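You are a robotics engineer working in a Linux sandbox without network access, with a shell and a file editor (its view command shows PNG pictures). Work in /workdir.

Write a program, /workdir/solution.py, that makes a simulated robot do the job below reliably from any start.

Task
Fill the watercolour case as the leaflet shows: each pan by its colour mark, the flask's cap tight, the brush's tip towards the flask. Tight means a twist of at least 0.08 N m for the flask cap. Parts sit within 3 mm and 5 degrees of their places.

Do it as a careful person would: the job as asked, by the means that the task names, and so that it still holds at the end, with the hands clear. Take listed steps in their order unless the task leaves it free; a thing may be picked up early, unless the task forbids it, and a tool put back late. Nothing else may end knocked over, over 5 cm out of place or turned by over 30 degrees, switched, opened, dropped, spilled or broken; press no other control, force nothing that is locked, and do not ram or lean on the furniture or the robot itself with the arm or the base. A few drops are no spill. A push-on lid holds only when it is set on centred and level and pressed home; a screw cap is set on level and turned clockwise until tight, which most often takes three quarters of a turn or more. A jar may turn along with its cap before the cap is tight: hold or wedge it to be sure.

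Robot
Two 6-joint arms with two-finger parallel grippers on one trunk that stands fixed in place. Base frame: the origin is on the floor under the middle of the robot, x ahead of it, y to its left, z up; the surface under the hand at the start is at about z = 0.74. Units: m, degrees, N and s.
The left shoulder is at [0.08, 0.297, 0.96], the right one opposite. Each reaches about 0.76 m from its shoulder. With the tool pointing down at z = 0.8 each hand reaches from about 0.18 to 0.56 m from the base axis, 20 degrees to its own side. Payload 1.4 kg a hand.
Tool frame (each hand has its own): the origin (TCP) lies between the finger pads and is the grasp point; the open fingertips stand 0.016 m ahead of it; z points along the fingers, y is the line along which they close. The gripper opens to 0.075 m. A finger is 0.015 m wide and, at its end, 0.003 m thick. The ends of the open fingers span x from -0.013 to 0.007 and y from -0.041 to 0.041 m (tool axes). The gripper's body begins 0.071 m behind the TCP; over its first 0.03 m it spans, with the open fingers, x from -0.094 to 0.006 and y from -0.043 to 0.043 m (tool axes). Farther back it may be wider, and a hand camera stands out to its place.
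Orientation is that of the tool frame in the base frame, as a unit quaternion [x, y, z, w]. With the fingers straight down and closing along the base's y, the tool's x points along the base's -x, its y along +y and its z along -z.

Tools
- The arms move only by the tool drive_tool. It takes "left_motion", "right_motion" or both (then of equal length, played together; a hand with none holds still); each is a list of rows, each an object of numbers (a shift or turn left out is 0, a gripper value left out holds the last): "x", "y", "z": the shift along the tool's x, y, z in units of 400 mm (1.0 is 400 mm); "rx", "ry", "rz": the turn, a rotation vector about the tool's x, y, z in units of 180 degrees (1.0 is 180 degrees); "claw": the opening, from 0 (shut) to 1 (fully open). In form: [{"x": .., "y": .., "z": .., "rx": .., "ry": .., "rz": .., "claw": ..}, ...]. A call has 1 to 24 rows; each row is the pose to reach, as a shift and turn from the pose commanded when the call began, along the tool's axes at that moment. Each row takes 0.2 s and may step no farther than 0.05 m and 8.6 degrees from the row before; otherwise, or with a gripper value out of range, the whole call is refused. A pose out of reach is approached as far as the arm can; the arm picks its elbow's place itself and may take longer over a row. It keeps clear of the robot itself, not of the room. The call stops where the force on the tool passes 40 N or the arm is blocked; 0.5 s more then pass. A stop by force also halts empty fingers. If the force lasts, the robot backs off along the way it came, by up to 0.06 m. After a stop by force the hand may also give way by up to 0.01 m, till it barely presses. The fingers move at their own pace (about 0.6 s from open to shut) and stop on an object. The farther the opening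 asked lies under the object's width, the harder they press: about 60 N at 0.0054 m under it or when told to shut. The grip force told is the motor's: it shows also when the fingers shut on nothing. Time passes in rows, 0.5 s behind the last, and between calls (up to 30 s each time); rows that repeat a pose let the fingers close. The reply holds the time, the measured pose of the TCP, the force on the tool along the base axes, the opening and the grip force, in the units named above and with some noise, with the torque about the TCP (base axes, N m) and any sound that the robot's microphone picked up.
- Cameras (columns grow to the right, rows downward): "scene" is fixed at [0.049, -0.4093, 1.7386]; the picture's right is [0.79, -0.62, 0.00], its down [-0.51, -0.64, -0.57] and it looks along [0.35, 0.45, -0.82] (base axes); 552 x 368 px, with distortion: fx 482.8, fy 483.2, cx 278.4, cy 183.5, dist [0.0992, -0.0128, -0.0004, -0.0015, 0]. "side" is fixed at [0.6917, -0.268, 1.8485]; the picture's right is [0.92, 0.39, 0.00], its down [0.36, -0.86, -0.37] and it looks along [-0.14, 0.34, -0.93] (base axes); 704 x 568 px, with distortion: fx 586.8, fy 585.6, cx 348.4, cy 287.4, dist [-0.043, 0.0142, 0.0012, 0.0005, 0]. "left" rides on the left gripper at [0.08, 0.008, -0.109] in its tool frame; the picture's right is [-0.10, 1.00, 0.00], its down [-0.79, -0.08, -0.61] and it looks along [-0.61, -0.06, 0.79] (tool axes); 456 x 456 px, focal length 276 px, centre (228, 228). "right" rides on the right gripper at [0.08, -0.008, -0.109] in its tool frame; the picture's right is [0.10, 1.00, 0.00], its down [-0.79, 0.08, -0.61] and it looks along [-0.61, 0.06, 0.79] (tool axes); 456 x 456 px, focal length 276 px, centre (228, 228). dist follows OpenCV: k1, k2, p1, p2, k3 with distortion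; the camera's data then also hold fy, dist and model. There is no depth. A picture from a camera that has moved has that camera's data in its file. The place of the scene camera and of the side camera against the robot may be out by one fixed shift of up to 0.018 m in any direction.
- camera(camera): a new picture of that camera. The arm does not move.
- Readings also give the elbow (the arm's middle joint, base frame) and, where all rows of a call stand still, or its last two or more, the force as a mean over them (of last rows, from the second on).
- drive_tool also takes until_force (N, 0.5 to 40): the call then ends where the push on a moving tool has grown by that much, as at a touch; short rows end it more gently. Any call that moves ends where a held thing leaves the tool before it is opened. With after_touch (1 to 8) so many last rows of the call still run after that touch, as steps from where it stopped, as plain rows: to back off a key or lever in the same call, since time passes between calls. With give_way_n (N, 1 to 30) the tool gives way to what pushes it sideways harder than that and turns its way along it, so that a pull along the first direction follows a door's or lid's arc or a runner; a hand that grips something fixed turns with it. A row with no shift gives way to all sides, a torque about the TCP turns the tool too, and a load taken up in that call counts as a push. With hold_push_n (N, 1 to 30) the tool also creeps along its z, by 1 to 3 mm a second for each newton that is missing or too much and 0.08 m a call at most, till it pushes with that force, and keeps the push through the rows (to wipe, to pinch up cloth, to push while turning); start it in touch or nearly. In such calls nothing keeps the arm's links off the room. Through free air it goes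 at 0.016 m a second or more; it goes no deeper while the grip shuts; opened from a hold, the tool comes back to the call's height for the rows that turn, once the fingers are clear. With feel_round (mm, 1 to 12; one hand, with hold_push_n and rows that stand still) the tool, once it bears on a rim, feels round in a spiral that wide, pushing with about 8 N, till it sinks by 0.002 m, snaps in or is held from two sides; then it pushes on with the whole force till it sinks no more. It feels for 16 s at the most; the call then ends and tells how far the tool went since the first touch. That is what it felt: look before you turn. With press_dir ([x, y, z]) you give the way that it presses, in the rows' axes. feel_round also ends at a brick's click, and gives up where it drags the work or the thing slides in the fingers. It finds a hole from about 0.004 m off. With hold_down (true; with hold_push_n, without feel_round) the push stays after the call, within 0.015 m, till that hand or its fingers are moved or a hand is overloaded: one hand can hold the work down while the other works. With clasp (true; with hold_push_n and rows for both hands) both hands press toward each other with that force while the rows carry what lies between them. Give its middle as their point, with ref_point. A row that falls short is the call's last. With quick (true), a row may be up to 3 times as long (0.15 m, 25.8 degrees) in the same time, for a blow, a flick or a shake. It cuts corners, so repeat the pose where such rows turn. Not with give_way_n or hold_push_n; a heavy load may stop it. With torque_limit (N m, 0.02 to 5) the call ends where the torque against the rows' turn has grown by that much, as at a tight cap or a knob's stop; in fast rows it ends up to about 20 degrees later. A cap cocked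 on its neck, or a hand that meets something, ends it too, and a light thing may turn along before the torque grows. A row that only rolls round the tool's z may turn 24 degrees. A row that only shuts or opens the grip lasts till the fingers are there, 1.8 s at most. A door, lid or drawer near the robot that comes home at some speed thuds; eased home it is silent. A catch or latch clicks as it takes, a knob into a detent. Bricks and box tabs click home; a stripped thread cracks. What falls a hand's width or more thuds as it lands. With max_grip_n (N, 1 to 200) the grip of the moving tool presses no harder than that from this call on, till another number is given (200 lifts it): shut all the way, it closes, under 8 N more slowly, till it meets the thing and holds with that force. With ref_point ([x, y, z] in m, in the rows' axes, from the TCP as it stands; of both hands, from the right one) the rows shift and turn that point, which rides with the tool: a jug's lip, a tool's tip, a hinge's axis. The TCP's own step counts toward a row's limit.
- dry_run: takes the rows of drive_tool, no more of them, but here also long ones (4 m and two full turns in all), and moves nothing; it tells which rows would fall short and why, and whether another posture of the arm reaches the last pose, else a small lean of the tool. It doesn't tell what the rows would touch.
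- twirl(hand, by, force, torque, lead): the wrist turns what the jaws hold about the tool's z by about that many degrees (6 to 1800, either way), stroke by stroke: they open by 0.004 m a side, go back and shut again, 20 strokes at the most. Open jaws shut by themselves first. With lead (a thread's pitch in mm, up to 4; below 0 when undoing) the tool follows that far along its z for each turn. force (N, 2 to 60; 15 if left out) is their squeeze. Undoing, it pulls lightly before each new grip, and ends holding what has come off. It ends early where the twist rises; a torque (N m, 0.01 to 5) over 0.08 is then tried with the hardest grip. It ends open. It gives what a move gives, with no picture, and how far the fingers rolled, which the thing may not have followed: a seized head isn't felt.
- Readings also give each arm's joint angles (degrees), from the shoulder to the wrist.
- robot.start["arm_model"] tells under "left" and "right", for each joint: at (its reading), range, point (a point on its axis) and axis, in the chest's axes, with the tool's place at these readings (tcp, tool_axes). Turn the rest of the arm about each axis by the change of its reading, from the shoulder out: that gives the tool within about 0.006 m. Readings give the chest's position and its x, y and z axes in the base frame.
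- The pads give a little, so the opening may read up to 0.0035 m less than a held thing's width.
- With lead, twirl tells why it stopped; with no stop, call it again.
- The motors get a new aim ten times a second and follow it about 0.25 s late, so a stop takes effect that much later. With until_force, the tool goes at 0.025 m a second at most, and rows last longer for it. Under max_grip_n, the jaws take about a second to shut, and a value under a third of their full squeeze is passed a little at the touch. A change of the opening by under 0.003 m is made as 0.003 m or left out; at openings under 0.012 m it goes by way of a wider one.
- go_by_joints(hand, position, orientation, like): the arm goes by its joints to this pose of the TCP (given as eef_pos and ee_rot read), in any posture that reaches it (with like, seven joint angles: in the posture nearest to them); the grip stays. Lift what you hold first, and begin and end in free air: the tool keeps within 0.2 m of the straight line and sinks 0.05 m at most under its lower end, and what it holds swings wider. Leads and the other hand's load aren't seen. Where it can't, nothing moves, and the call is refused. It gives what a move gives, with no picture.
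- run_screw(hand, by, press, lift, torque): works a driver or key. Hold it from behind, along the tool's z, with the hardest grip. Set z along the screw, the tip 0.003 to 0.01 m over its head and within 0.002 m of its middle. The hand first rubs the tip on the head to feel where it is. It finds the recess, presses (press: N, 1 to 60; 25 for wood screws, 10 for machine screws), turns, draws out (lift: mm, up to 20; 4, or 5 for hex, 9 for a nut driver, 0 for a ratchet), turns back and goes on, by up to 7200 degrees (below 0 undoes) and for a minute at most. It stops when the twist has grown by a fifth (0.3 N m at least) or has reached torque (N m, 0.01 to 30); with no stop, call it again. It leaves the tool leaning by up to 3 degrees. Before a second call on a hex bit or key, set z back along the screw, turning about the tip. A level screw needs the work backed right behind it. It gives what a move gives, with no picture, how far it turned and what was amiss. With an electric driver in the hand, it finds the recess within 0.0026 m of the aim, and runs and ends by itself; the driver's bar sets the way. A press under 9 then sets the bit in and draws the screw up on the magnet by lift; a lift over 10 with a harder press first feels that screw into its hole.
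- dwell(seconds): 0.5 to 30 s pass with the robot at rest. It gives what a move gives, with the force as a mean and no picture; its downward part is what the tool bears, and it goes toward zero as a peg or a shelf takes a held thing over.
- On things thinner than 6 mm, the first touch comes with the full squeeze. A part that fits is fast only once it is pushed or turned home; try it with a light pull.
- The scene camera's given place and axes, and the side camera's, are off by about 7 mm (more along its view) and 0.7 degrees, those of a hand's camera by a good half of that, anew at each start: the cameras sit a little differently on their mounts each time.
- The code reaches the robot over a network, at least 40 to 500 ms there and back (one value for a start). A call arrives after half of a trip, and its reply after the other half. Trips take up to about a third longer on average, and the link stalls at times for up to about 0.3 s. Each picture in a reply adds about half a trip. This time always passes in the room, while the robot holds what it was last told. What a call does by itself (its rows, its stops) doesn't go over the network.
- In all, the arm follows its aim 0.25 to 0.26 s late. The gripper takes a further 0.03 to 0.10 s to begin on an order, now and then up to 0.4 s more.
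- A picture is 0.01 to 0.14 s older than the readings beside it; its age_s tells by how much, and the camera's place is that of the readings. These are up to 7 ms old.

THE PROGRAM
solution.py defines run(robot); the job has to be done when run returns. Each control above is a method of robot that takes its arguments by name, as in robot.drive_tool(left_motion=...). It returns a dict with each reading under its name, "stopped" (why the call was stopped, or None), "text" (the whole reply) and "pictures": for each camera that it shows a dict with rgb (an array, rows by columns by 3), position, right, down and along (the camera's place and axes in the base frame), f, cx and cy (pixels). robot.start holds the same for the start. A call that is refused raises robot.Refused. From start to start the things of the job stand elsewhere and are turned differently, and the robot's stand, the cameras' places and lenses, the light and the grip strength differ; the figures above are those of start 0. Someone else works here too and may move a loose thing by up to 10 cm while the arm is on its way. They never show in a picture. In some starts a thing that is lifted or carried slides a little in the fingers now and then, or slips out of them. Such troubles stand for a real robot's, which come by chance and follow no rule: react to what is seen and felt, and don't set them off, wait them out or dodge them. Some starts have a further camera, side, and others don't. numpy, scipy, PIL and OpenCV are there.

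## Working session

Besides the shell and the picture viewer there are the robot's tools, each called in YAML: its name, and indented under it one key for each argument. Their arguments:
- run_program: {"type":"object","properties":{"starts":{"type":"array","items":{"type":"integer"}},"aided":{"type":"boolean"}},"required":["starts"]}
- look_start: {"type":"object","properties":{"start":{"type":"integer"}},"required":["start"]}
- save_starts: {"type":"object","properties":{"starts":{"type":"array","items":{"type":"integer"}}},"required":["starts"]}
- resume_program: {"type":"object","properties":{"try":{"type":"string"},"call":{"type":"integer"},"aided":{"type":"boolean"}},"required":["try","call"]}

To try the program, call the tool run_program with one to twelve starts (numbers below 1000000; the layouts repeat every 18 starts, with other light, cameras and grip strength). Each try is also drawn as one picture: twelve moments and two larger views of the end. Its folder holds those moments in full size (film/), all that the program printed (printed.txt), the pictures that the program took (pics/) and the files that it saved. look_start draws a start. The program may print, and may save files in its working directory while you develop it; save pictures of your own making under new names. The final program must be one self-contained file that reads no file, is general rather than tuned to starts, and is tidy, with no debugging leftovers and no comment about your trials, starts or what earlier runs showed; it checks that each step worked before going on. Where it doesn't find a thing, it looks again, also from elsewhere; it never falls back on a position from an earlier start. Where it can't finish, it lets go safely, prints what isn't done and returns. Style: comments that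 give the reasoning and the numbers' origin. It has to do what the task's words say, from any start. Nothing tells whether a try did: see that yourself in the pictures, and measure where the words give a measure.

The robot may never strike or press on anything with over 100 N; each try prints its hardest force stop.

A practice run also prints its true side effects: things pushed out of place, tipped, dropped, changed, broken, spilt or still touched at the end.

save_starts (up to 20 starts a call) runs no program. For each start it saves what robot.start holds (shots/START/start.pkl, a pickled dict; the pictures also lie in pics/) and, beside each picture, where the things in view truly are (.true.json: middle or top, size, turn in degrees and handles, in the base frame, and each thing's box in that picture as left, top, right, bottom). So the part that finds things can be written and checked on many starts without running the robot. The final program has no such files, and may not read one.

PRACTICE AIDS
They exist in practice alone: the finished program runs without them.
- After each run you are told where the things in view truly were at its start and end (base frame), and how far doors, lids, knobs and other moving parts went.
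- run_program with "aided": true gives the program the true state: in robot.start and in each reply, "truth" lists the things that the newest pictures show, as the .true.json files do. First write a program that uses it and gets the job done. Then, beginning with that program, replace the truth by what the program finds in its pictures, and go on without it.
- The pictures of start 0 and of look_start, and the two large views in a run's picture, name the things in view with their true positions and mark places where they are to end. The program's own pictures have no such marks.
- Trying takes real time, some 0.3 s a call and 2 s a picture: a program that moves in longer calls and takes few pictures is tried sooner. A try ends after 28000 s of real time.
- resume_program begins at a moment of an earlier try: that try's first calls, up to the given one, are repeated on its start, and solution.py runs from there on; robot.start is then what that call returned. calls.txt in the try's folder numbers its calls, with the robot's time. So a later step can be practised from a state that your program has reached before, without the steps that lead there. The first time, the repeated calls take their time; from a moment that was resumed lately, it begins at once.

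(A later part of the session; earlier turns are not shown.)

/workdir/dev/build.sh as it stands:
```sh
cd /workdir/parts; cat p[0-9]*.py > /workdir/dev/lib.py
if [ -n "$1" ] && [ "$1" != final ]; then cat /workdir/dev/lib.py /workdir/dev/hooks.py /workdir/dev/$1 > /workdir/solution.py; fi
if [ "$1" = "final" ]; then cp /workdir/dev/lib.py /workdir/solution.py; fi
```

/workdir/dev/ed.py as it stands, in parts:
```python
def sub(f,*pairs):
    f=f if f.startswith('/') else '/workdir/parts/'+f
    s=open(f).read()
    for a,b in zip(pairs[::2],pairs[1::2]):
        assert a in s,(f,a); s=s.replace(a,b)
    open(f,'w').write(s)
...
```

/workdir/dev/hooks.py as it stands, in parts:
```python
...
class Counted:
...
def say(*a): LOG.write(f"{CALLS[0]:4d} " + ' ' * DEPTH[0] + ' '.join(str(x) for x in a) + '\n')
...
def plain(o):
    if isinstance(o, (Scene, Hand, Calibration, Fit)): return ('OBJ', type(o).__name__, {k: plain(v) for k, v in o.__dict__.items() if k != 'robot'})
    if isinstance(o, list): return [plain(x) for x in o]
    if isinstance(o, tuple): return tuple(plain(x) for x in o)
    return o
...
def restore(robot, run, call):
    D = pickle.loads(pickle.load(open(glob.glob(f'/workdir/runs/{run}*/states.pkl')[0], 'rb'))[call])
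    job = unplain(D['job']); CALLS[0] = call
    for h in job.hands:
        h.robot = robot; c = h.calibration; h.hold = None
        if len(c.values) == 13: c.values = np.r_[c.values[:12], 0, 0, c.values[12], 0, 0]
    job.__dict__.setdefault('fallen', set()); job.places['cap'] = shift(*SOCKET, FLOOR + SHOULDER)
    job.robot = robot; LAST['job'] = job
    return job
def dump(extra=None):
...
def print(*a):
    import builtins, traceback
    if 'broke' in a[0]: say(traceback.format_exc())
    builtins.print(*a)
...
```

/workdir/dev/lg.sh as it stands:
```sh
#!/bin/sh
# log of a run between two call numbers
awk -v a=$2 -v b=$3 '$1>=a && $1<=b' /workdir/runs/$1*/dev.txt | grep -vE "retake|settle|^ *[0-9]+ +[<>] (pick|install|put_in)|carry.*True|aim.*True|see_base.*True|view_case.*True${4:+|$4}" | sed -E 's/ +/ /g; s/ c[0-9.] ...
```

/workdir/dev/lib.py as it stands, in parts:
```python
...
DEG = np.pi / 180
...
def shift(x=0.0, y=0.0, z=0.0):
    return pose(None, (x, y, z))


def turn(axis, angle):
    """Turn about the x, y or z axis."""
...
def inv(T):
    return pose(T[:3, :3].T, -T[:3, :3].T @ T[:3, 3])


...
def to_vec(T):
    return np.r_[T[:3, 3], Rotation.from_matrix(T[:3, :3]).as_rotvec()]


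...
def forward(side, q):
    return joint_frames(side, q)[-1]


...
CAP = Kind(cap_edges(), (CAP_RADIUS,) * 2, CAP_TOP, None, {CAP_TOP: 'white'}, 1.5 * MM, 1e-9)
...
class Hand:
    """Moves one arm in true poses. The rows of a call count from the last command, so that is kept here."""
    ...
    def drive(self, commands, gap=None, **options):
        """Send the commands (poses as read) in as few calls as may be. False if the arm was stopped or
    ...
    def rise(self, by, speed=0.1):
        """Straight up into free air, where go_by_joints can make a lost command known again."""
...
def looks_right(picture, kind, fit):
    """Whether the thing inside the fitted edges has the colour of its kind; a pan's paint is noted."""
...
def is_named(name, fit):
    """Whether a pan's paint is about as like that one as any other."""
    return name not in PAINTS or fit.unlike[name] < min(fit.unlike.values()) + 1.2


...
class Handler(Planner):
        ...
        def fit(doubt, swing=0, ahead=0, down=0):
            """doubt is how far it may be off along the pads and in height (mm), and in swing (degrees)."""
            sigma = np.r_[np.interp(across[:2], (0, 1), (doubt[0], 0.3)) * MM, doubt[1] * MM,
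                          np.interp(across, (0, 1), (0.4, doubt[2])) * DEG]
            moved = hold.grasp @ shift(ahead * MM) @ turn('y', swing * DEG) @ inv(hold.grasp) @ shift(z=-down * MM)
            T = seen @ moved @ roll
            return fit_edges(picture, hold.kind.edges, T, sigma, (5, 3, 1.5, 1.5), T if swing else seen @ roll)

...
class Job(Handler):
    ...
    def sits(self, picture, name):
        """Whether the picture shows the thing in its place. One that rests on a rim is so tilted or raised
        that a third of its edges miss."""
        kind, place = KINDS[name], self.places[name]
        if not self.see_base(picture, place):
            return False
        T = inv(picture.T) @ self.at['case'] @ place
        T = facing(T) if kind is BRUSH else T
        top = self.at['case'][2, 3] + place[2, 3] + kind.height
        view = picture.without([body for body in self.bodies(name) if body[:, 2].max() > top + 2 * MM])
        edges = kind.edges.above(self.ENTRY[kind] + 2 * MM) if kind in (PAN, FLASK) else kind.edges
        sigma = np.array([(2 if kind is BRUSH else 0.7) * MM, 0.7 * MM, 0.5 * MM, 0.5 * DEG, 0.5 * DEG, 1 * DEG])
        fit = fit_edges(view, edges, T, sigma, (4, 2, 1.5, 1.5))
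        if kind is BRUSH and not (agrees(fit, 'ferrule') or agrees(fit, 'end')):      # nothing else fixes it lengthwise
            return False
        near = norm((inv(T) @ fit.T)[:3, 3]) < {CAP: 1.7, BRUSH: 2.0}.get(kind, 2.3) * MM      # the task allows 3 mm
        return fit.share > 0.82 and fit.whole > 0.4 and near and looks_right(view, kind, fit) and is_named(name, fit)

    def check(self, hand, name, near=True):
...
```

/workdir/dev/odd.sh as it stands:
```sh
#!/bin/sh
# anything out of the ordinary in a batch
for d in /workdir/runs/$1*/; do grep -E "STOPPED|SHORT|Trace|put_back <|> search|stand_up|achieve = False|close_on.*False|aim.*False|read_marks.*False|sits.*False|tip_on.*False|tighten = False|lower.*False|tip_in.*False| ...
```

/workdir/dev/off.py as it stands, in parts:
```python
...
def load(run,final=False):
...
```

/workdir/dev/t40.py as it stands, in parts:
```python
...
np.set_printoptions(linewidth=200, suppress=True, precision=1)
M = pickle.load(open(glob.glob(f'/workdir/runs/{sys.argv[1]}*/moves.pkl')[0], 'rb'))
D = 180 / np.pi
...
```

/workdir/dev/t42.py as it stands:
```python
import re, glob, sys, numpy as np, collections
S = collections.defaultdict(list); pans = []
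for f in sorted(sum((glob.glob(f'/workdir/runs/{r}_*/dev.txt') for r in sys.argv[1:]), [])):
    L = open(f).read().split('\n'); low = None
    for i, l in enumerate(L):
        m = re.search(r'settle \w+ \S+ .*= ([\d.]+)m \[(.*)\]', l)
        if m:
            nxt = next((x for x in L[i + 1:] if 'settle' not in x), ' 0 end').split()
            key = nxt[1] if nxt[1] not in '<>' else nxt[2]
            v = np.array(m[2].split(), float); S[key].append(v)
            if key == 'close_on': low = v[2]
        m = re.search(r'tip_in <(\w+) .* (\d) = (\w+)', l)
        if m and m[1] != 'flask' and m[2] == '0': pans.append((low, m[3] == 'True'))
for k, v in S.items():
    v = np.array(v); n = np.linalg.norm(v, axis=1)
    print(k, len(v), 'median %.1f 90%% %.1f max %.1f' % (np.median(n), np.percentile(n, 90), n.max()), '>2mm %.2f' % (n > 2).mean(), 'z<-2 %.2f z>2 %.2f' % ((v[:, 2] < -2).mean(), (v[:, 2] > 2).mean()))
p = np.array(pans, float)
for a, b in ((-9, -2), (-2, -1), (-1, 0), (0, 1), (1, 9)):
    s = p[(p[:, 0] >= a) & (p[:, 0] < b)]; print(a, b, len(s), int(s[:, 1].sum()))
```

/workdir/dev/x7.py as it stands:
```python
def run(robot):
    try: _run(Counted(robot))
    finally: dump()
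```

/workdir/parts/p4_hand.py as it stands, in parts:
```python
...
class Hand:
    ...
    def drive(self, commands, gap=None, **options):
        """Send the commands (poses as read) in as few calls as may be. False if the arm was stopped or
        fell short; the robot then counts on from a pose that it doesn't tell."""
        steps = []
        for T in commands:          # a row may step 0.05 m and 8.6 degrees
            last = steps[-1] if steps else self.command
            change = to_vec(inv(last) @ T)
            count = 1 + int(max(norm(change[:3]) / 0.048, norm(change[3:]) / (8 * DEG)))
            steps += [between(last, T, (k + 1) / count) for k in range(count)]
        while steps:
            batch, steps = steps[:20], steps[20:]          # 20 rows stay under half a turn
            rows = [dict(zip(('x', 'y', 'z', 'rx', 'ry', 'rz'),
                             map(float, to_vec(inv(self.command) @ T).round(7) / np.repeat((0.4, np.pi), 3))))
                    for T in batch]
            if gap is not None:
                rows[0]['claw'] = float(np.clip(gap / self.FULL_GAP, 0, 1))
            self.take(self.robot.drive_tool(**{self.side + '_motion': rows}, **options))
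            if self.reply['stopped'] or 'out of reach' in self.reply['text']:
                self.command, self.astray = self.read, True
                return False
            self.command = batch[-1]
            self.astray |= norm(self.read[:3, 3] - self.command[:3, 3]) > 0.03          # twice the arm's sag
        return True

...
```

```bash
cd /workdir; sed -i "s/if 'settle' not in x), ' 0 end')/if 'settle' not in x and len(x.split()) > 2), ' 0 end end')/" dev/t42.py; python dev/t42.py 037 038 043 044 045 049; cat > dev/t43.py <<'EOF'
import pickle, sys, glob, numpy as np
sys.path.insert(0, '/workdir/dev'); from lib import *
np.set_printoptions(linewidth=200, suppress=True, precision=1)
M = pickle.load(open(glob.glob(f'/workdir/runs/{sys.argv[1]}*/moves.pkl')[0], 'rb'))
side = sys.argv[2]
for m in M:
    if m['side'] == side and m['by'] == 'travel' and len(m['path']) > 2 and m['call'] < int(sys.argv[3]):
        a, b = forward(side, m['path'][-1]), forward(side, m['q'])
        print(m['call'], m['by2'][:9], 'ok' if m['ok'] else 'NO', f"q3 {m['q'][2]/DEG:.0f}", (b[:3, 3] - a[:3, 3]) * 1e3, to_vec(inv(a) @ b) * np.repeat((1e3, 1 / DEG), 3))
EOF
python dev/t43.py 049_start143 right 420 | sed -E 's/ +/ /g'
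```

```text
close_on 609 median 1.1 90% 1.9 max 17.7 >2mm 0.09 z<-2 0.02 z>2 0.01
lower 89 median 1.0 90% 2.4 max 4.5 >2mm 0.12 z<-2 0.02 z>2 0.00
tip_in 335 median 1.1 90% 2.1 max 7.9 >2mm 0.12 z<-2 0.04 z>2 0.01
hook 111 median 1.5 90% 1.9 max 8.3 >2mm 0.08 z<-2 0.02 z>2 0.01
stroke 131 median 1.1 90% 1.4 max 5.0 >2mm 0.05 z<-2 0.02 z>2 0.00
STOPPED 41 median 1.3 90% 2.5 max 28.4 >2mm 0.17 z<-2 0.10 z>2 0.00
end 1 median 0.9 90% 0.9 max 0.9 >2mm 0.00 z<-2 0.00 z>2 0.00
search 12 median 1.2 90% 1.4 max 1.9 >2mm 0.00 z<-2 0.00 z>2 0.00
see_base 11 median 1.1 90% 2.5 max 32.7 >2mm 0.36 z<-2 0.09 z>2 0.00
tip_on 6 median 1.4 90% 1.7 max 1.9 >2mm 0.00 z<-2 0.00 z>2 0.00
twist 48 median 1.3 90% 2.7 max 7.1 >2mm 0.19 z<-2 0.04 z>2 0.08
-9 -2 4 0
-2 -1 35 31
-1 0 185 178
0 1 51 48
1 9 4 4
6 scan ok q3 95 [-1. 1.2 2. ] [ 1.6 0. -2. 0.2 -0.4 -0.1]
8 scan ok q3 95 [ 1.6 0.6 -0.9] [-1.5 0.7 0.9 -0.1 0.1 -0.2]
10 scan ok q3 95 [ 2. -1.1 1.3] [-0.8 -2.1 -1.3 0. -0.1 -0.1]
12 scan ok q3 68 [-1.9 2.6 -3.7] [ 0.2 3.2 3.7 -0. 0.2 0.2]
14 scan ok q3 68 [ 0.7 -0.8 -3. ] [-0.1 -0.9 3.1 0.4 0.3 -0.2]
16 scan ok q3 68 [-0.7 -1.2 -1.8] [ 0.2 -1.4 1.8 0.1 -0. 0.2]
18 scan ok q3 37 [ 2. -0.8 -1. ] [-1.6 -0.2 1.8 -0.1 -0.3 -0.2]
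20 scan ok q3 40 [-4.3 2.9 -5.5] [ 4.6 4.4 4. -0.5 0.6 -0.4]
22 use ok q3 95 [-2. 3.7 2.4] [ 4.1 0.9 -2.4 0.3 0. 0.1]
57 calibrate ok q3 19 [2.8 3.4 0.4] [-4.2 0.6 1.3 -0.1 -0.6 -0.2]
59 calibrate ok q3 69 [-0.8 -0.5 -3.5] [ 2.5 -1.5 2.2 0.2 0.2 -0.2]
61 calibrate ok q3 86 [-0.7 -0.9 -1.8] [ 2. -0. 0.7 0.2 0.3 -0.3]
63 calibrate ok q3 108 [-0.3 -0.2 0.5] [-0. 0.1 -0.6 -0. 0.1 -0.3]
65 calibrate ok q3 63 [-1. 0.2 -2.6] [ 1.6 0.8 2.2 0.1 0.3 -0.2]
67 calibrate ok q3 86 [-1.6 1.4 -0.4] [ 0.5 2. 0.7 0. -0.1 -0. ]
69 calibrate ok q3 67 [-0.7 -1.1 -0.1] [ 0.6 1. -0.6 -0.3 0.1 -0.3]
72 see_finge ok q3 46 [-0.3 0.2 -0. ] [0.3 0.1 0.1 0.1 0. 0.2]
74 pick ok q3 53 [-1.3 2.3 -0.1] [ 1.6 2.1 -0.4 -0.3 -0.3 0.1]
83 carry ok q3 88 [-0.6 0.4 -0.9] [ 0.2 0.7 0.8 0.3 0.2 -0. ]
89 pick ok q3 62 [ 1.6 -0.7 0.5] [-1.5 1. -0.4 -0.1 0.1 0.1]
96 carry ok q3 106 [-2.5 2. 0.3] [ 2.9 -1.2 -0.3 0.3 0. -0.1]
101 use ok q3 94 [0.3 0.5 0.2] [ 0.2 0.6 -0.3 0.4 -0.4 -0.1]
161 calibrate ok q3 47 [-0.1 3.3 -3.9] [-2.3 2.5 3.9 -0.1 -0.2 -0.2]
163 calibrate ok q3 96 [-0.5 0.4 -5.6] [ 0.6 -1.1 5.5 0.1 0.6 0. ]
165 calibrate ok q3 138 [ 0.3 1.6 -3.8] [ 1. 0.9 3.9 -0.2 0.4 0.1]
167 calibrate ok q3 88 [ 1.5 0.2 -5.5] [ 3.7 -1.6 4. -0.4 -0.1 0.2]
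170 see_finge ok q3 91 [ 0.1 1.3 -4.8] [-0.4 1.3 4.7 -0.1 0.6 0.1]
173 use ok q3 96 [-2.1 -0.2 -5.6] [ 1.1 -1.7 5.7 0.4 0.7 -0. ]
240 pick ok q3 118 [-3.3 -1. -8. ] [ 3.6 -3.3 7.2 0.7 1. -0.4]
250 carry ok q3 52 [-0.3 -2.5 -9.3] [ 5.2 -0. 8.2 -0.5 -0.1 0.5]
269 carry ok q3 69 [-1.7 0. -8.4] [ 4.1 0. 7.5 -0.4 0.9 0. ]
275 use ok q3 95 [ 0.2 -0.2 -3.6] [-0.3 0.1 3.6 0.5 0.5 -0.1]
280 pick ok q3 70 [-1.3 -0.5 -5.9] [ 3.2 -0.5 5.1 -0.5 0.6 0.1]
290 carry ok q3 59 [-1.7 -4.1 -7.6] [ 6.7 1.1 5.5 -0.5 0.2 0.8]
334 carry ok q3 61 [-0.9 -1.3 -8.6] [ 4.4 -0.7 7.6 -0.5 0.4 -0. ]
340 use ok q3 95 [ 0.3 -1.6 -5.4] [-1.5 -0.7 5.4 0.4 0.8 0.2]
345 pick ok q3 56 [-1.3 -3.5 -5.6] [ 4.6 -2.4 4.3 -0.5 0.2 0.2]
354 carry ok q3 51 [-2.4 -3. -7.2] [ 5.3 1.9 5.9 -0.6 0.1 0.4]
377 use ok q3 96 [ 0.5 -0.6 -7.1] [-0.9 0.1 7.1 0.4 0.8 0.2]
419 pick ok q3 126 [-0. -1.9 -5.9] [-0.5 -1.8 5.9 -0.1 0.7 0.2]
```

```bash
cd /workdir; awk '$1>=100 && $1<=162' runs/049_start143/calls.txt | awk '{print $4}' | sort | uniq -c; sh dev/lg.sh 049_start143 100 162 "see_held|see p|close_on.*True" 130; python dev/t43.py 049_start143 right 2000 | sed -E 's/ +/ /g' | awk '{print $1}' | tail -1; for r in 049_start148 043_start124 043_start128; do python dev/t43.py $r left 2000 | sed -E 's/\[ */[/g; s/\]//; s/ +/ /g' | awk '{printf "%s:%.0f ", $1, $8}'; echo; done
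```

```text
     15 camera
     47 drive_tool
      1 go_by_joints
 100 < set_aside = True 
 100 > set_aside blue []
 112 STOPPED drive_tool stopped in row 12 (left hand): the held thing left the tool; the commanded pose is now the measured one
 115 carry <blue left w21 l0 g0.0> (370.0,280.0,20.0,90.0) = False 
 115 > put_back <blue left w21 l0 g0.0>
 116 > search blue
 118 see_askew p40 blue 120.0m 3141.6m = True blue(348.5,175.0,0.0,35.8)t0true(348,176,0,-144,t0)
 118 < search = True 
 118 < put_back = None 
 118 < set_aside = True 
 118 case_route = [way17(360.0,10.0,0.0,-99.6),[blue]] 
 118 > set_aside blue []
 132 < set_aside = True 
 148 case_route = [None,[]] 
 148 < bring_case = True 
 148 CHECKPOINT bring_case () t=288.9 cpu=63
774
5:1 25:-1 27:-1 29:-1 31:-4 33:2 35:-0 37:3 39:1 60:-1 63:-2 65:-11 67:-1 69:-1 71:-1 73:-3 75:-9 78:-2 80:-0 91:0 96:-0 126:-4 128:-2 130:-0 132:-1 135:-0 138:1 147:-4 153:-2 161:-4 178:-0 216:-1 223:-1 234:1 237:1 257:-0 266:2 276:-0 316:0 326:0 338:-0 
5:1 25:-1 27:-1 29:1 31:1 33:1 35:2 37:-12 39:-2 60:-3 62:8 64:-5 66:-3 68:-5 70:-3 72:1 74:-4 76:14 79:1 121:-2 123:-2 125:-2 127:-1 129:1 132:-0 140:-5 142:-5 144:-6 146:-2 148:-4 153:-2 158:-2 167:-5 181:0 225:-1 234:-1 243:0 264:0 273:-0 285:1 323:-0 331:1 351:0 
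5:2 25:-3 27:1 29:-1 31:-1 33:0 35:-0 37:1 39:-0 60:1 62:-2 64:-8 66:3 68:-1 70:0 72:5 74:-6 76:-4 78:-2 80:-1 83:-1 90:1 99:-2 104:-2 157:0 159:-2 161:0 163:-2 165:0 168:-1 175:1 177:1 187:-6 189:-5 204:0 226:-1 235:-2 246:-1 255:-1 265:1 339:-2 348:-0 360:-2 485:-2 487:-1 
```

```bash
cd /workdir/dev; cat > x15.py <<'EOF'
def run(robot):
    robot = Counted(robot)
    L, R = Hand(robot, 'left'), Hand(robot, 'right')
    def measure(h, tag):
        C, out = h.command, []
        for s in (-1, 1):
            h.drive([shift(z=s * 0.03) @ C] * 2 + [shift(z=s * 0.015) @ C] + [C] * 4); out.append((h.read[:3, 3] - C[:3, 3]) * 1e3)
        say(tag, out, np.mean(out, 0))
    measure(R, 'start'); measure(R, 'again')
    L.drive([L.command @ turn('z', 30 * DEG)], torque_limit=0.02); say(L.reply['text'][-400:].replace('\n', ' | '))
    measure(R, 'after stop'); measure(R, 'again')
    L.astray = True; L.rise(0.01)
    measure(R, 'after joints'); measure(R, 'again')
    robot.dwell(seconds=1)
    measure(R, 'after dwell')
    L.drive([shift(0.7) @ L.command]); say(L.reply['text'][:300].replace('\n', ' | '))
    measure(R, 'after reach')
EOF
sh build.sh x15.py
```

```text
(no output)
```

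run_program:
  starts: [143]
  aided: true

```text
start 143: the program ran to its end; ended at 40 s after 25 calls; force stops 0; side effects: none; picture: runs/053_start143/film.png
truly, at the start (base frame, m): watercolour case middle [0.501, 0.108, 0.752], turned -99.0 degrees; pan insert middle [0.686, 0.134, 0.751], turned 86.0 degrees; paint pan middle [0.356, -0.159, 0.747], turned 123.0 degrees; paint pan middle [0.273, 0.257, 0.747], turned -33.0 degrees; paint pan middle [0.528, 0.356, 0.747], turned 48.0 degrees; paint pan middle [0.303, -0.23, 0.747], turned -103.0 degrees; paint pan middle [0.313, 0.093, 0.747], turned 173.0 degrees; paint pan middle [0.498, -0.164, 0.747], turned -98.0 degrees; paint pan middle [0.568, -0.252, 0.747], turned -85.0 degrees; paint pan middle [0.446, 0.413, 0.747], turned -46.0 degrees; water flask middle [0.528, -0.084, 0.764], turned 173.0 degrees; wash brush middle [0.688, -0.116, 0.757], turned -112.0 degrees; flask cap middle [0.479, -0.084, 0.747], turned -92.0 degrees
truly, at the end (base frame, m): watercolour case middle [0.501, 0.108, 0.752], turned -99.0 degrees; pan insert middle [0.686, 0.134, 0.751], turned 86.0 degrees; paint pan middle [0.356, -0.159, 0.747], turned 123.0 degrees; paint pan middle [0.273, 0.257, 0.747], turned -33.0 degrees; paint pan middle [0.528, 0.356, 0.747], turned 48.0 degrees; paint pan middle [0.303, -0.23, 0.747], turned -103.0 degrees; paint pan middle [0.313, 0.093, 0.747], turned 173.0 degrees; paint pan middle [0.498, -0.164, 0.747], turned -98.0 degrees; paint pan middle [0.568, -0.252, 0.747], turned -85.0 degrees; paint pan middle [0.446, 0.413, 0.747], turned -46.0 degrees; water flask middle [0.528, -0.084, 0.764], turned 173.0 degrees; wash brush middle [0.688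, -0.116, 0.757], turned -112.0 degrees; flask cap middle [0.479, -0.084, 0.747], turned -92.0 degrees
```

```bash
cd /workdir; cut -c1-330 runs/053*/dev.txt
```

```text
   6 start [array([-1.4,  0.2, -5.5]), array([ 2.7, -0.9,  1.7])] [ 0.7 -0.3 -1.9]
   8 again [array([ 0.9,  0.1, -5.2]), array([1.7, 0.1, 1.6])] [ 1.3  0.1 -1.8]
   9 -0.003, -0.007] | right_ft_force: [0.9, -1.4, 0.6] | right_moment: [0.03, 0.03, 0.04] | right_finger_gap: 0.0751 | right_finger_force: 0.0 | right_joint angles: [-16.2, 7.4, 0.0, 102.0, 71.2, 90.6, -16.0] | right_elbow: [0.1118, -0.3151, 1.2222] | left joints allow a turn about the tool's z of: [90.0, -160.0] | chest positi
  11 after stop [array([-0.5,  0.8, -4.1]), array([2.6, 0. , 0. ])] [ 1.   0.4 -2. ]
  13 again [array([-1.2, -0.2, -5.3]), array([-0.6, -0.1, -1.3])] [-0.9 -0.1 -3.3]
  17 after joints [array([-2. ,  0.2, -4.6]), array([ 0.4, -0.7,  0.6])] [-0.8 -0.2 -2. ]
  19 again [array([-2.4, -0.9, -4.8]), array([ 1.8, -0.7,  3.2])] [-0.3 -0.8 -0.8]
  22 after dwell [array([-2.3,  0.8, -4.2]), array([ 1.3, -0.3,  1.1])] [-0.5  0.3 -1.5]
  23 SHORT ['left hand out of reach, approached as far as the arm can: row 4 (row 4: joint 4 at its end (1 is at the shoulder); short by 0.036 m and 0.0 degrees)']
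  23 t: 36.3 | left_eef_pos: [0.4645, 0.3159, 0.9726] | left_ee_rot: [0.258, 0.966, -0.004, 0.007] | left_ft_force: [0.9, -0.4, 1.6] | left_moment: [0.0, 0.05, -0.03] | left_finger_gap: 0.0751 | left_finger_force: 0.1 | left_joint angles: [0.5, 41.1, 0.0, 50.2, 88.0, 89.4, -29.4] | left_elbow: [0.2531, 0.2979, 1.1589] | l
  25 after reach [array([-0.2, -0.1, -5.1]), array([-0.5,  0. , -0.4])] [-0.3 -0.  -2.7]
```

```bash
cd /workdir/dev; cat > x15.py <<'EOF'
def run(robot):
    robot = Counted(robot)
    L, R = Hand(robot, 'left'), Hand(robot, 'right')
    def measure(h, tag):
        C, out = h.command, []
        for s in (1, -1, 1, -1):
            h.drive([shift(z=s * 0.03) @ C] * 2 + [shift(z=s * 0.015) @ C] + [C] * 4); out.append((h.read[2, 3] - C[2, 3]) * 1e3)
        say(tag, np.array(out), round(np.mean(out), 1))
    measure(R, 'start')
    L.astray = True; L.rise(0.01)
    measure(R, 'after joints')
    L.drive([shift(0.7) @ L.command])
    measure(R, 'after reach')
    L.drive([shift(-0.12, 0, 0.0) @ L.command]); L.astray = True; L.rise(0.01)
    measure(R, 'after joints')
    L.drive([shift(z=-0.27) @ L.command], until_force=2)
    measure(R, 'after stop')
    L.rise(0.05)
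    measure(R, 'after joints')
EOF
sh build.sh x15.py
```

```text
(no output)
```

run_program:
  starts: [143]
  aided: true

```text
start 143: the program ran to its end; ended at 59 s after 37 calls; force stops 0; side effects: none; picture: runs/054_start143/film.png
truly, at the start (base frame, m): watercolour case middle [0.501, 0.108, 0.752], turned -99.0 degrees; pan insert middle [0.686, 0.134, 0.751], turned 86.0 degrees; paint pan middle [0.356, -0.159, 0.747], turned 123.0 degrees; paint pan middle [0.273, 0.257, 0.747], turned -33.0 degrees; paint pan middle [0.528, 0.356, 0.747], turned 48.0 degrees; paint pan middle [0.303, -0.23, 0.747], turned -103.0 degrees; paint pan middle [0.313, 0.093, 0.747], turned 173.0 degrees; paint pan middle [0.498, -0.164, 0.747], turned -98.0 degrees; paint pan middle [0.568, -0.252, 0.747], turned -85.0 degrees; paint pan middle [0.446, 0.413, 0.747], turned -46.0 degrees; water flask middle [0.528, -0.084, 0.764], turned 173.0 degrees; wash brush middle [0.688, -0.116, 0.757], turned -112.0 degrees; flask cap middle [0.479, -0.084, 0.747], turned -92.0 degrees
truly, at the end (base frame, m): watercolour case middle [0.501, 0.108, 0.752], turned -99.0 degrees; pan insert middle [0.686, 0.134, 0.751], turned 86.0 degrees; paint pan middle [0.356, -0.159, 0.747], turned 123.0 degrees; paint pan middle [0.273, 0.257, 0.747], turned -33.0 degrees; paint pan middle [0.528, 0.356, 0.747], turned 48.0 degrees; paint pan middle [0.303, -0.23, 0.747], turned -103.0 degrees; paint pan middle [0.313, 0.093, 0.747], turned 173.0 degrees; paint pan middle [0.498, -0.164, 0.747], turned -98.0 degrees; paint pan middle [0.568, -0.252, 0.747], turned -85.0 degrees; paint pan middle [0.446, 0.413, 0.747], turned -46.0 degrees; water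 flask middle [0.528, -0.084, 0.764], turned 173.0 degrees; wash brush middle [0.688, -0.116, 0.757], turned -112.0 degrees; flask cap middle [0.479, -0.084, 0.747], turned -92.0 degrees
```

```bash
cd /workdir; cut -c1-200 runs/054*/dev.txt
```

```text
   8 start [ 0.7 -3.6  1.4 -3.6] -1.3
  14 after joints [ 1.9 -6.1  0.2 -6. ] -2.5
  15 SHORT ['left hand out of reach, approached as far as the arm can: row 4 (row 4: joint 4 at its end (1 is at the shoulder); short by 0.044 m and 0.0 degrees)']
  19 after reach [ 0.6 -4.5  0.7 -3.2] -1.6
  26 after joints [ 1.5 -4.2 -0.5 -3.4] -1.6
  27 STOPPED drive_tool stopped in row 1 (left hand): the force on the tool changed by as much as was asked; the commanded pose now lies on the row's line, as far along as the tool got
  31 after stop [-0.1 -6.3 -0.6 -6.9] -3.5
  37 after joints [-2.9 -5.   0.6 -7.1] -3.6
```

```bash
cd /workdir; grep -n -A14 "def __init__(self, robot)" parts/p5_find.py; grep -n -A12 "def use" parts/p5_find.py; grep -n "astray" parts/*.py | cut -c1-140
```

```text
144:    def __init__(self, robot):
145-        self.hands = [Hand(robot, 'left'), Hand(robot, 'right')]
146-        self.at, self.case_moves = {}, 0
147-        self.placed = set()          # the things that sit in their places, and so go where the case goes
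148-        self.fallen = set()          # the things that may lie tilted, or on something else
149-        self.places = {'insert': INSERT_PLACE, **{name: INSERT_PLACE @ shift(*xy) for name, xy in zip(PAINTS, POCKETS)},
150-                       'flask': shift(*SOCKET, FLOOR), 'cap': shift(*SOCKET, FLOOR + SHOULDER), 'brush': BRUSH_PLACE}
151-
152-    def set_case(self, T):
153-        self.at['case'] = level(T)
154-        self.at.update({name: self.at['case'] @ self.places[name] for name in self.placed})
155-
156-    def bodies(self, *but):
157-        """Corners of what may hide the case or the insert."""
158-        found = []
171:    def use(self, hand):
172-        """Get the other hand out of the way."""
173-        for other in self.hands:
174-            rest = self.post(other, *self.SCAN[0])
175-            if other is not hand and norm(other.pose[:3, 3] - rest[:3, 3]) > 0.04:
176-                other.travel(rest, TABLE + 0.14)
177-
178-    def nearer(self, name):
179-        return min(self.hands, key=lambda hand: norm(self.at[name][:2, 3] - ARM_BASE[hand.side][:2]))
180-
181-    def scan(self, swing=0):
182-        """Pictures of the whole table. Most of what they show is its dark grey top, which sets each
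183-        camera's brightness and colour balance."""
parts/p4_hand.py:104:        self.command, self.astray, self.hold = self.read, False, None
parts/p4_hand.py:144:                self.command, self.astray = self.read, True
parts/p4_hand.py:147:            self.astray |= norm(self.read[:3, 3] - self.command[:3, 3]) > 0.03          # twice the arm's sag
parts/p4_hand.py:181:        if self.astray:
parts/p4_hand.py:187:                self.command, self.astray = T, False
parts/p4_hand.py:213:            if self.astray:
```

```bash
cd /workdir/dev; cat > e1.py <<'EOF'
from ed import *
sub('p4_hand.py', '''        fell short; the robot then counts on from a pose that it doesn't tell."""''',
 '''        fell short; the robot then counts on from poses that it doesn't tell, for the resting arm too."""''',
'''                self.command, self.astray = self.read, True
                return False''', '''                for hand in (self, self.other):
                    hand.command, hand.astray = hand.read, True
                return False''',
'''        self.command, self.astray, self.hold = self.read, False, None
''', '''        self.command, self.astray, self.hold, self.other = self.read, False, None, None
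''')
sub('p5_find.py', '''        self.hands = [Hand(robot, 'left'), Hand(robot, 'right')]
''', '''        self.hands = left, right = Hand(robot, 'left'), Hand(robot, 'right')
        left.other, right.other = right, left
''')
s = open('hooks.py').read()
s = s.replace("if k != 'robot'})", "if k not in ('robot', 'other')})").replace("    job.robot = robot; LAST['job'] = job\n", "    job.robot = robot; LAST['job'] = job; job.hands[0].other, job.hands[1].other = job.hands[::-1]\n")
open('hooks.py', 'w').write(s)
EOF
python e1.py; cd ..; grep -n "self.hands" parts/*.py | grep -v "for .* in self.hands\|min(self.hands" | cut -c1-150; grep -hE "sits p[0-9]+ cap" runs/04[3-9]*/dev.txt | sed -E 's/ +/ /g; s/^ ?[0-9]+ sits p[0-9]+ cap = //; s/true\([-0-9]+,[-0-9]+,/z/; s/,[-0-9]+,t/ t/; s/\[ ?/[/' | awk '{print $1,$2,$3,$4,$5,$NF,$(NF-1)}' | sort | awk '$1=="False" || substr($2,length($2)-3)<0.88'
```

```text
parts/p5_find.py:145:        self.hands = left, right = Hand(robot, 'left'), Hand(robot, 'right')
parts/p5_find.py:277:        for hand in sorted(self.hands, key=lambda hand: hand is not first):
parts/p6_plan.py:160:            hold = Hold(name, self.hands[h], grasps, k, goals[g], total[h, g, k])
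False fit11/0.79 [-0.1 -0.3 -0.1 t0) z50
False fit13/1.00 [0. -0.5 0.1 t0) z50
False fit32/0.78 [-0. -0.3 0.1 t0) z50
False fit32/0.80 [0.3 -0.5 0. t0) z50
False fit33/0.79 [-0.1 -0.3 -0. t0) z50
False fit33/0.79 [-0.1 0. 0.1 t0) z50
False fit34/0.81 [0.1 -0. 0.1 ] -0.
True fit34/0.83 [0.2 -0. 0.1 ] -0.
True fit34/0.87 [-0.2 0.1 0.2 t0) z50
True fit35/0.83 [0.1 -0.2 -0.2 t0) z50
True fit36/0.84 [0.1 -0.2 0.1 t0) z50
True fit36/0.86 [0. 0.2 0.1 t0) z50
True fit38/0.86 [0.2 -0.4 -0. t0) z50
True fit38/0.86 [0.2 0.2 -0.1 t0) z50
```

```bash
cd /workdir/dev; cat > e1.py <<'EOF'
from ed import *
sub('p8_steps.py', '''        return fit.share > 0.82 and fit.whole > 0.4 and near and looks_right(view, kind, fit) and is_named(name, fit)
''', '''        enough = fit.share > (0.72 if kind is CAP else 0.82) and fit.whole > 0.4          # the cap's edges are faint
        return near and enough and looks_right(view, kind, fit) and is_named(name, fit)
''')
EOF
python e1.py; sh build.sh x7.py; awk 'length>120' lib.py; grep -n -A8 "^def cap_edges" lib.py
```

```text
556:def cap_edges():
557-    """The outline only: on the near side the top's edge and the ribs' upper ends look alike. The smooth
558-    top is 0.5 mm narrower than the ribs, and dark where the hand shades it."""
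559-    edges = Edges().circle(CAP_TOP * UP, CAP_RADIUS - 0.5 * MM, True, 'any', 'top', 48, lambda out: [0.2 * UP - out])
560-    return edges.circle(0 * UP, CAP_RADIUS - 0.2 * MM, True, 'white', 'foot', 48, lambda out: [faces(out, 0.3)]).done()
561-
562-
563-def brush_edges():
564-    """As seen from along its z; the handle tapers over its last 14 mm to a radius of 2.7 mm. Its flanks
```

run_program:
  starts: [143,145,148,149,150,151]
  aided: true

```text
start 143: the program ran to its end; ended at 872 s after 475 calls; force stops 0; side effects: none; picture: runs/055_start143/film.png
truly, at the start (base frame, m): watercolour case middle [0.501, 0.108, 0.752], turned -99.0 degrees; pan insert middle [0.686, 0.134, 0.751], turned 86.0 degrees; paint pan middle [0.356, -0.159, 0.747], turned 123.0 degrees; paint pan middle [0.273, 0.257, 0.747], turned -33.0 degrees; paint pan middle [0.528, 0.356, 0.747], turned 48.0 degrees; paint pan middle [0.303, -0.23, 0.747], turned -103.0 degrees; paint pan middle [0.313, 0.093, 0.747], turned 173.0 degrees; paint pan middle [0.498, -0.164, 0.747], turned -98.0 degrees; paint pan middle [0.568, -0.252, 0.747], turned -85.0 degrees; paint pan middle [0.446, 0.413, 0.747], turned -46.0 degrees; water flask middle [0.528, -0.084, 0.764], turned 173.0 degrees; wash brush middle [0.688, -0.116, 0.757], turned -112.0 degrees; flask cap middle [0.479, -0.084, 0.747], turned -92.0 degrees
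truly, at the end (base frame, m): watercolour case middle [0.363, 0.018, 0.752], turned -97.0 degrees; pan insert middle [0.385, 0.046, 0.763], turned -97.0 degrees; paint pan middle [0.416, 0.097, 0.759], turned -97.0 degrees; paint pan middle [0.411, 0.061, 0.759], turned -97.0 degrees; paint pan middle [0.407, 0.025, 0.759], turned 83.0 degrees; paint pan middle [0.403, -0.011, 0.759], turned -97.0 degrees; paint pan middle [0.366, 0.103, 0.759], turned -97.0 degrees; paint pan middle [0.362, 0.067, 0.759], turned -97.0 degrees; paint pan middle [0.357, 0.031, 0.759], turned -97.0 degrees; paint pan middle [0.354, -0.004, 0.759], turned -97.0 degrees; water flask middle [0.383, -0.073, 0.776], turned -98.0 degrees; wash brush middle [0.307, 0.042, 0.764], turned -97.0 degrees; flask cap middle [0.383, -0.073, 0.797], turned -92.0 degrees
The case is filled.

start 145: the program ran to its end; ended at 936 s after 479 calls; force stops 0; side effects: none; picture: runs/055_start145/film.png
truly, at the start (base frame, m): watercolour case middle [0.503, -0.053, 0.752], turned -90.0 degrees; pan insert middle [0.536, 0.179, 0.751], turned 88.0 degrees; paint pan middle [0.381, -0.251, 0.747], turned -66.0 degrees; paint pan middle [0.336, 0.085, 0.747], turned 123.0 degrees; paint pan middle [0.434, 0.413, 0.747], turned 128.0 degrees; paint pan middle [0.368, -0.392, 0.747], turned -49.0 degrees; paint pan middle [0.377, 0.028, 0.747], turned -114.0 degrees; paint pan middle [0.359, -0.128, 0.747], turned 23.0 degrees; paint pan middle [0.269, -0.209, 0.747], turned -127.0 degrees; paint pan middle [0.423, 0.279, 0.747], turned -160.0 degrees; water flask middle [0.476, -0.241, 0.764], turned -91.0 degrees; wash brush middle [0.614, -0.29, 0.757], turned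 -73.0 degrees; flask cap middle [0.543, -0.251, 0.747], turned 139.0 degrees; brush rest middle [0.611, -0.282, 0.748], turned -73.0 degrees
truly, at the end (base frame, m): watercolour case middle [0.368, -0.049, 0.752], turned -90.0 degrees; pan insert middle [0.385, -0.019, 0.763], turned -90.0 degrees; paint pan middle [0.41, 0.035, 0.759], turned -90.0 degrees; paint pan middle [0.41, -0.001, 0.759], turned 90.0 degrees; paint pan middle [0.411, -0.037, 0.759], turned 90.0 degrees; paint pan middle [0.411, -0.073, 0.759], turned -90.0 degrees; paint pan middle [0.36, 0.035, 0.759], turned -90.0 degrees; paint pan middle [0.36, -0.001, 0.759], turned 90.0 degrees; paint pan middle [0.36, -0.037, 0.759], turned -90.0 degrees; paint pan middle [0.36, -0.073, 0.759], turned -90.0 degrees; water flask middle [0.398, -0.137, 0.776], turned -1.0 degrees; wash brush middle [0.309, -0.035, 0.764], turned -89.0 degrees; flask cap middle [0.398, -0.137, 0.797], turned -131.0 degrees
The case is filled.

start 148: the program ran to its end; ended at 962 s after 477 calls; force stops 0; side effects: none; picture: runs/055_start148/film.png
truly, at the start (base frame, m): watercolour case middle [0.594, -0.059, 0.752], turned -8.0 degrees; pan insert middle [0.675, 0.167, 0.751], turned 8.0 degrees; paint pan middle [0.288, -0.217, 0.747], turned -106.0 degrees; paint pan middle [0.341, 0.013, 0.747], turned -25.0 degrees; paint pan middle [0.528, 0.388, 0.747], turned -19.0 degrees; paint pan middle [0.478, -0.415, 0.747], turned 21.0 degrees; paint pan middle [0.46, 0.119, 0.747], turned 86.0 degrees; paint pan middle [0.577, -0.235, 0.747], turned -59.0 degrees; paint pan middle [0.413, -0.275, 0.747], turned -150.0 degrees; paint pan middle [0.549, 0.107, 0.747],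 turned 98.0 degrees; water flask middle [0.48, -0.292, 0.764], turned -72.0 degrees; wash brush middle [0.723, -0.348, 0.757], turned -71.0 degrees; flask cap middle [0.577, -0.371, 0.747], turned 7.0 degrees
truly, at the end (base frame, m): watercolour case middle [0.366, -0.086, 0.752], turned -10.0 degrees; pan insert middle [0.339, -0.062, 0.763], turned -11.0 degrees; paint pan middle [0.291, -0.028, 0.759], turned -10.0 degrees; paint pan middle [0.326, -0.035, 0.759], turned 170.0 degrees; paint pan middle [0.362, -0.041, 0.759], turned -10.0 degrees; paint pan middle [0.397, -0.048, 0.759], turned 170.0 degrees; paint pan middle [0.282, -0.078, 0.759], turned -11.0 degrees; paint pan middle [0.317, -0.084, 0.759], turned -11.0 degrees; paint pan middle [0.352, -0.09, 0.759], turned 169.0 degrees; paint pan middle [0.387, -0.097, 0.759], turned -11.0 degrees; water flask middle [0.458, -0.072, 0.776], turned 79.0 degrees; wash brush middle [0.341, -0.14, 0.764], turned -10.0 degrees; flask cap middle [0.458, -0.072, 0.797], turned -131.0 degrees
The case is filled.

start 149: the program ran to its end; ended at 832 s after 442 calls; force stops 0; side effects: none; picture: runs/055_start149/film.png
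truly, at the start (base frame, m): watercolour case middle [0.49, -0.08, 0.752], turned -90.0 degrees; pan insert middle [0.588, 0.141, 0.751], turned 169.0 degrees; paint pan middle [0.346, -0.254, 0.747], turned -88.0 degrees; paint pan middle [0.323, 0.123, 0.747], turned -91.0 degrees; paint pan middle [0.407, 0.224, 0.747], turned 170.0 degrees; paint pan middle [0.395, -0.422, 0.747], turned 31.0 degrees; paint pan middle [0.461, 0.165, 0.747], turned 120.0 degrees; paint pan middle [0.541, -0.244, 0.747], turned -90.0 degrees; paint pan middle [0.476, -0.263, 0.747], turned -66.0 degrees; paint pan middle [0.335, 0.264, 0.747], turned -139.0 degrees; water flask middle [0.599, -0.305, 0.764], turned -74.0 degrees; wash brush middle [0.671, -0.235, 0.757], turned -79.0 degrees; flask cap middle [0.511, -0.353, 0.747], turned -21.0 degrees; brush rest middle [0.669, -0.227, 0.748], turned -79.0 degrees
truly, at the end (base frame, m): watercolour case middle [0.363, -0.05, 0.752], turned -89.0 degrees; pan insert middle [0.381, -0.019, 0.763], turned -89.0 degrees; paint pan middle [0.405, 0.035, 0.759], turned -89.0 degrees; paint pan middle [0.406, -0.001, 0.759], turned -89.0 degrees; paint pan middle [0.406, -0.037, 0.759], turned 91.0 degrees; paint pan middle [0.406, -0.073, 0.759], turned 91.0 degrees; paint pan middle [0.355, 0.034, 0.759], turned 91.0 degrees; paint pan middle [0.356, -0.002, 0.759], turned -89.0 degrees; paint pan middle [0.356, -0.037, 0.759], turned 91.0 degrees; paint pan middle [0.357, -0.074, 0.759], turned -89.0 degrees; water flask middle [0.394, -0.137, 0.776], turned -90.0 degrees; wash brush middle [0.305, -0.035, 0.764], turned -90.0 degrees; flask cap middle [0.394, -0.137, 0.797], turned 41.0 degrees
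The case is filled.

start 150: the program ran to its end; ended at 1140 s after 513 calls; force stops 0; side effects: none; picture: runs/055_start150/film.png
truly, at the start (base frame, m): watercolour case middle [0.642, 0.05, 0.752], turned 161.0 degrees; pan insert middle [0.637, 0.35, 0.751], turned 110.0 degrees; paint pan middle [0.346, -0.111, 0.747], turned 44.0 degrees; paint pan middle [0.352, 0.223, 0.747], turned -86.0 degrees; paint pan middle [0.462, 0.476, 0.747], turned 97.0 degrees; paint pan middle [0.521, -0.241, 0.747], turned -132.0 degrees; paint pan middle [0.443, 0.164, 0.747], turned -164.0 degrees; paint pan middle [0.433, 0.037, 0.747], turned -1.0 degrees; paint pan middle [0.324, -0.192, 0.747], turned -2.0 degrees; paint pan middle [0.342, 0.298, 0.747], turned -121.0 degrees; water flask middle [0.489, -0.109, 0.764], turned 150.0 degrees; wash brush middle [0.633, -0.239, 0.757], turned -73.0 degrees; flask cap middle [0.421, -0.176, 0.747], turned -55.0 degrees; brush rest middle [0.631, -0.231, 0.748], turned -73.0 degrees
truly, at the end (base frame, m): watercolour case middle [0.363, 0.04, 0.752], turned -178.0 degrees; pan insert middle [0.393, 0.024, 0.763], turned -178.0 degrees; paint pan middle [0.449, 0.001, 0.759], turned -178.0 degrees; paint pan middle [0.413, -0.001, 0.759], turned -178.0 degrees; paint pan middle [0.377, -0.002, 0.759], turned 2.0 degrees; paint pan middle [0.341, -0.003, 0.759], turned 2.0 degrees; paint pan middle [0.447, 0.051, 0.759], turned -178.0 degrees; paint pan middle [0.411, 0.049, 0.759], turned 2.0 degrees; paint pan middle [0.375, 0.048, 0.759], turned 2.0 degrees; paint pan middle [0.339, 0.047, 0.759], turned -178.0 degrees; water flask middle [0.276, 0.007, 0.776], turned -89.0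 degrees; wash brush middle [0.377, 0.099, 0.764], turned -178.0 degrees; flask cap middle [0.276, 0.007, 0.797], turned 63.0 degrees
The case is filled.

start 151: the program ran to its end; ended at 818 s after 433 calls; force stops 0; side effects: none; picture: runs/055_start151/film.png
truly, at the start (base frame, m): watercolour case middle [0.605, 0.009, 0.752], turned 163.0 degrees; pan insert middle [0.679, 0.322, 0.751], turned 92.0 degrees; paint pan middle [0.354, -0.092, 0.747], turned -130.0 degrees; paint pan middle [0.42, 0.178, 0.747], turned 45.0 degrees; paint pan middle [0.332, 0.251, 0.747], turned -70.0 degrees; paint pan middle [0.421, -0.245, 0.747], turned 171.0 degrees; paint pan middle [0.49, 0.176, 0.747], turned 9.0 degrees; paint pan middle [0.427, -0.09, 0.747], turned 90.0 degrees; paint pan middle [0.36, -0.225, 0.747], turned 143.0 degrees; paint pan middle [0.454, 0.282, 0.747], turned -77.0 degrees; water flask middle [0.541, -0.161, 0.764], turned 57.0 degrees; wash brush middle [0.659, -0.245, 0.757], turned -92.0 degrees; flask cap middle [0.451, -0.15, 0.747], turned -125.0 degrees; brush rest middle [0.659, -0.236, 0.748], turned -92.0 degrees
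truly, at the end (base frame, m): watercolour case middle [0.359, 0.04, 0.752], turned 174.0 degrees; pan insert middle [0.387, 0.019, 0.763], turned 174.0 degrees; paint pan middle [0.438, -0.012, 0.759], turned -6.0 degrees; paint pan middle [0.402, -0.008, 0.759], turned -6.0 degrees; paint pan middle [0.366, -0.004, 0.759], turned 174.0 degrees; paint pan middle [0.331, 0.0, 0.759], turned 174.0 degrees; paint pan middle [0.443, 0.038, 0.759], turned -6.0 degrees; paint pan middle [0.407, 0.042, 0.759], turned 174.0 degrees; paint pan middle [0.372, 0.045, 0.759], turned 174.0 degrees; paint pan middle [0.336, 0.049, 0.759], turned 174.0 degrees; water flask middle [0.268, 0.02, 0.776], turned 172.0 degrees; wash brush middle [0.381, 0.096, 0.764], turned 174.0 degrees; flask cap middle [0.268, 0.02, 0.797], turned -8.0 degrees
The case is filled.
```

```bash
cd /workdir; sh dev/odd.sh 055 | cut -c1-150; python dev/t42.py 055; for f in runs/055_start*/dev.txt; do grep -A4 "lower <brush" $f | grep -E "lower <brush|sits .* brush" | sed -E 's/ +/ /g; s/c[0-9.]+ gap[0-9.]+//; s/\([-0-9.,]+\) / /' | cut -c1-80; done
```

```text
055_start143: 75 see flask; 75 see flask; 75 search flask; 167 search insert; 444 STOPPED drive_tool;
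055_start145: 249 tip_in red; 339 sits brown; 442 STOPPED drive_tool; 449 STOPPED drive_tool;
055_start148: 291 sits green; 426 STOPPED drive_tool; 434 STOPPED drive_tool; 449 close_on brush;
055_start149: 404 STOPPED drive_tool; 411 STOPPED drive_tool; 437 sits brush;
055_start150: 193 see yellow; 311 sits green; 313 sits green; 315 sits green; 470 STOPPED drive_tool; 478 STOPPED drive_tool; 509 sits yellow;
055_start151: 402 STOPPED drive_tool;
close_on 94 median 1.1 90% 1.8 max 18.0 >2mm 0.06 z<-2 0.01 z>2 0.01
search 1 median 1.4 90% 1.4 max 1.4 >2mm 0.00 z<-2 0.00 z>2 0.00
lower 18 median 0.7 90% 3.0 max 3.7 >2mm 0.28 z<-2 0.11 z>2 0.00
tip_in 56 median 1.0 90% 2.0 max 4.1 >2mm 0.11 z<-2 0.02 z>2 0.00
tip_on 8 median 1.3 90% 1.6 max 1.9 >2mm 0.00 z<-2 0.00 z>2 0.00
twist 48 median 1.0 90% 1.4 max 1.5 >2mm 0.00 z<-2 0.00 z>2 0.00
STOPPED 10 median 1.3 90% 1.4 max 1.4 >2mm 0.00 z<-2 0.00 z>2 0.00
see_held 5 median 2.1 90% 3.8 max 4.0 >2mm 0.60 z<-2 0.20 z>2 0.00
-9 -2 1 1
-2 -1 7 7
-1 0 31 30
0 1 10 10
1 9 0 0
 465 lower <brush right w10 lean44 >  0 = True [-0.1 0.8 0.6 0.2 0.2 -0.3]
 468 sits p108 brush = True fit61/0.85 [-1.5 -0.5 0.3 0. -0.4 -0.2] true(307,42,
 473 lower <brush right w10 lean14 >  0 = True [ 0.3 -0.8 1.2 -0.3 -0.2 -0. ]
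 476 sits p106 brush = True fit72/1.00 [ 1.1 -0.2 0. -0. -0.6 0.3] true(309,-35,
 471 lower <brush right w10 lean41 >  0 = True [-0. -0.9 1. 0.1 0.3 0.2]
 474 sits p101 brush = True fit71/0.99 [-0.2 0. 0.4 -0. -0.6 0. ] true(341,-140,
 434 lower <brush right w10 lean30 >  0 = True [-0.3 -1. 1.4 -0.3 0. -0.1]
 437 sits p97 brush = False fit55/0.76 [ 0.3 -0.2 0.6 0. 0.4 -0.3] true(305,-35,
 439 sits p98 brush = True fit65/0.97 [ 0.5 0.2 0.5 0. 0.1 -0.2] true(305,-35,17
 500 lower <brush right w10 lean22 >  0 = True [ 0.4 0.7 1.4 0. -0.1 -0. ]
 503 sits p112 brush = True fit69/0.96 [-0.2 -0. 0.6 -0. -0.1 -0. ] true(377,99,
 423 lower <brush right w10 lean22 >  0 = True [-0.1 0.3 0.8 0. -0.3 0. ]
 426 sits p95 brush = True fit64/0.89 [ 0.1 0.5 0.3 -0. 0.2 -0. ] true(381,96,17
```

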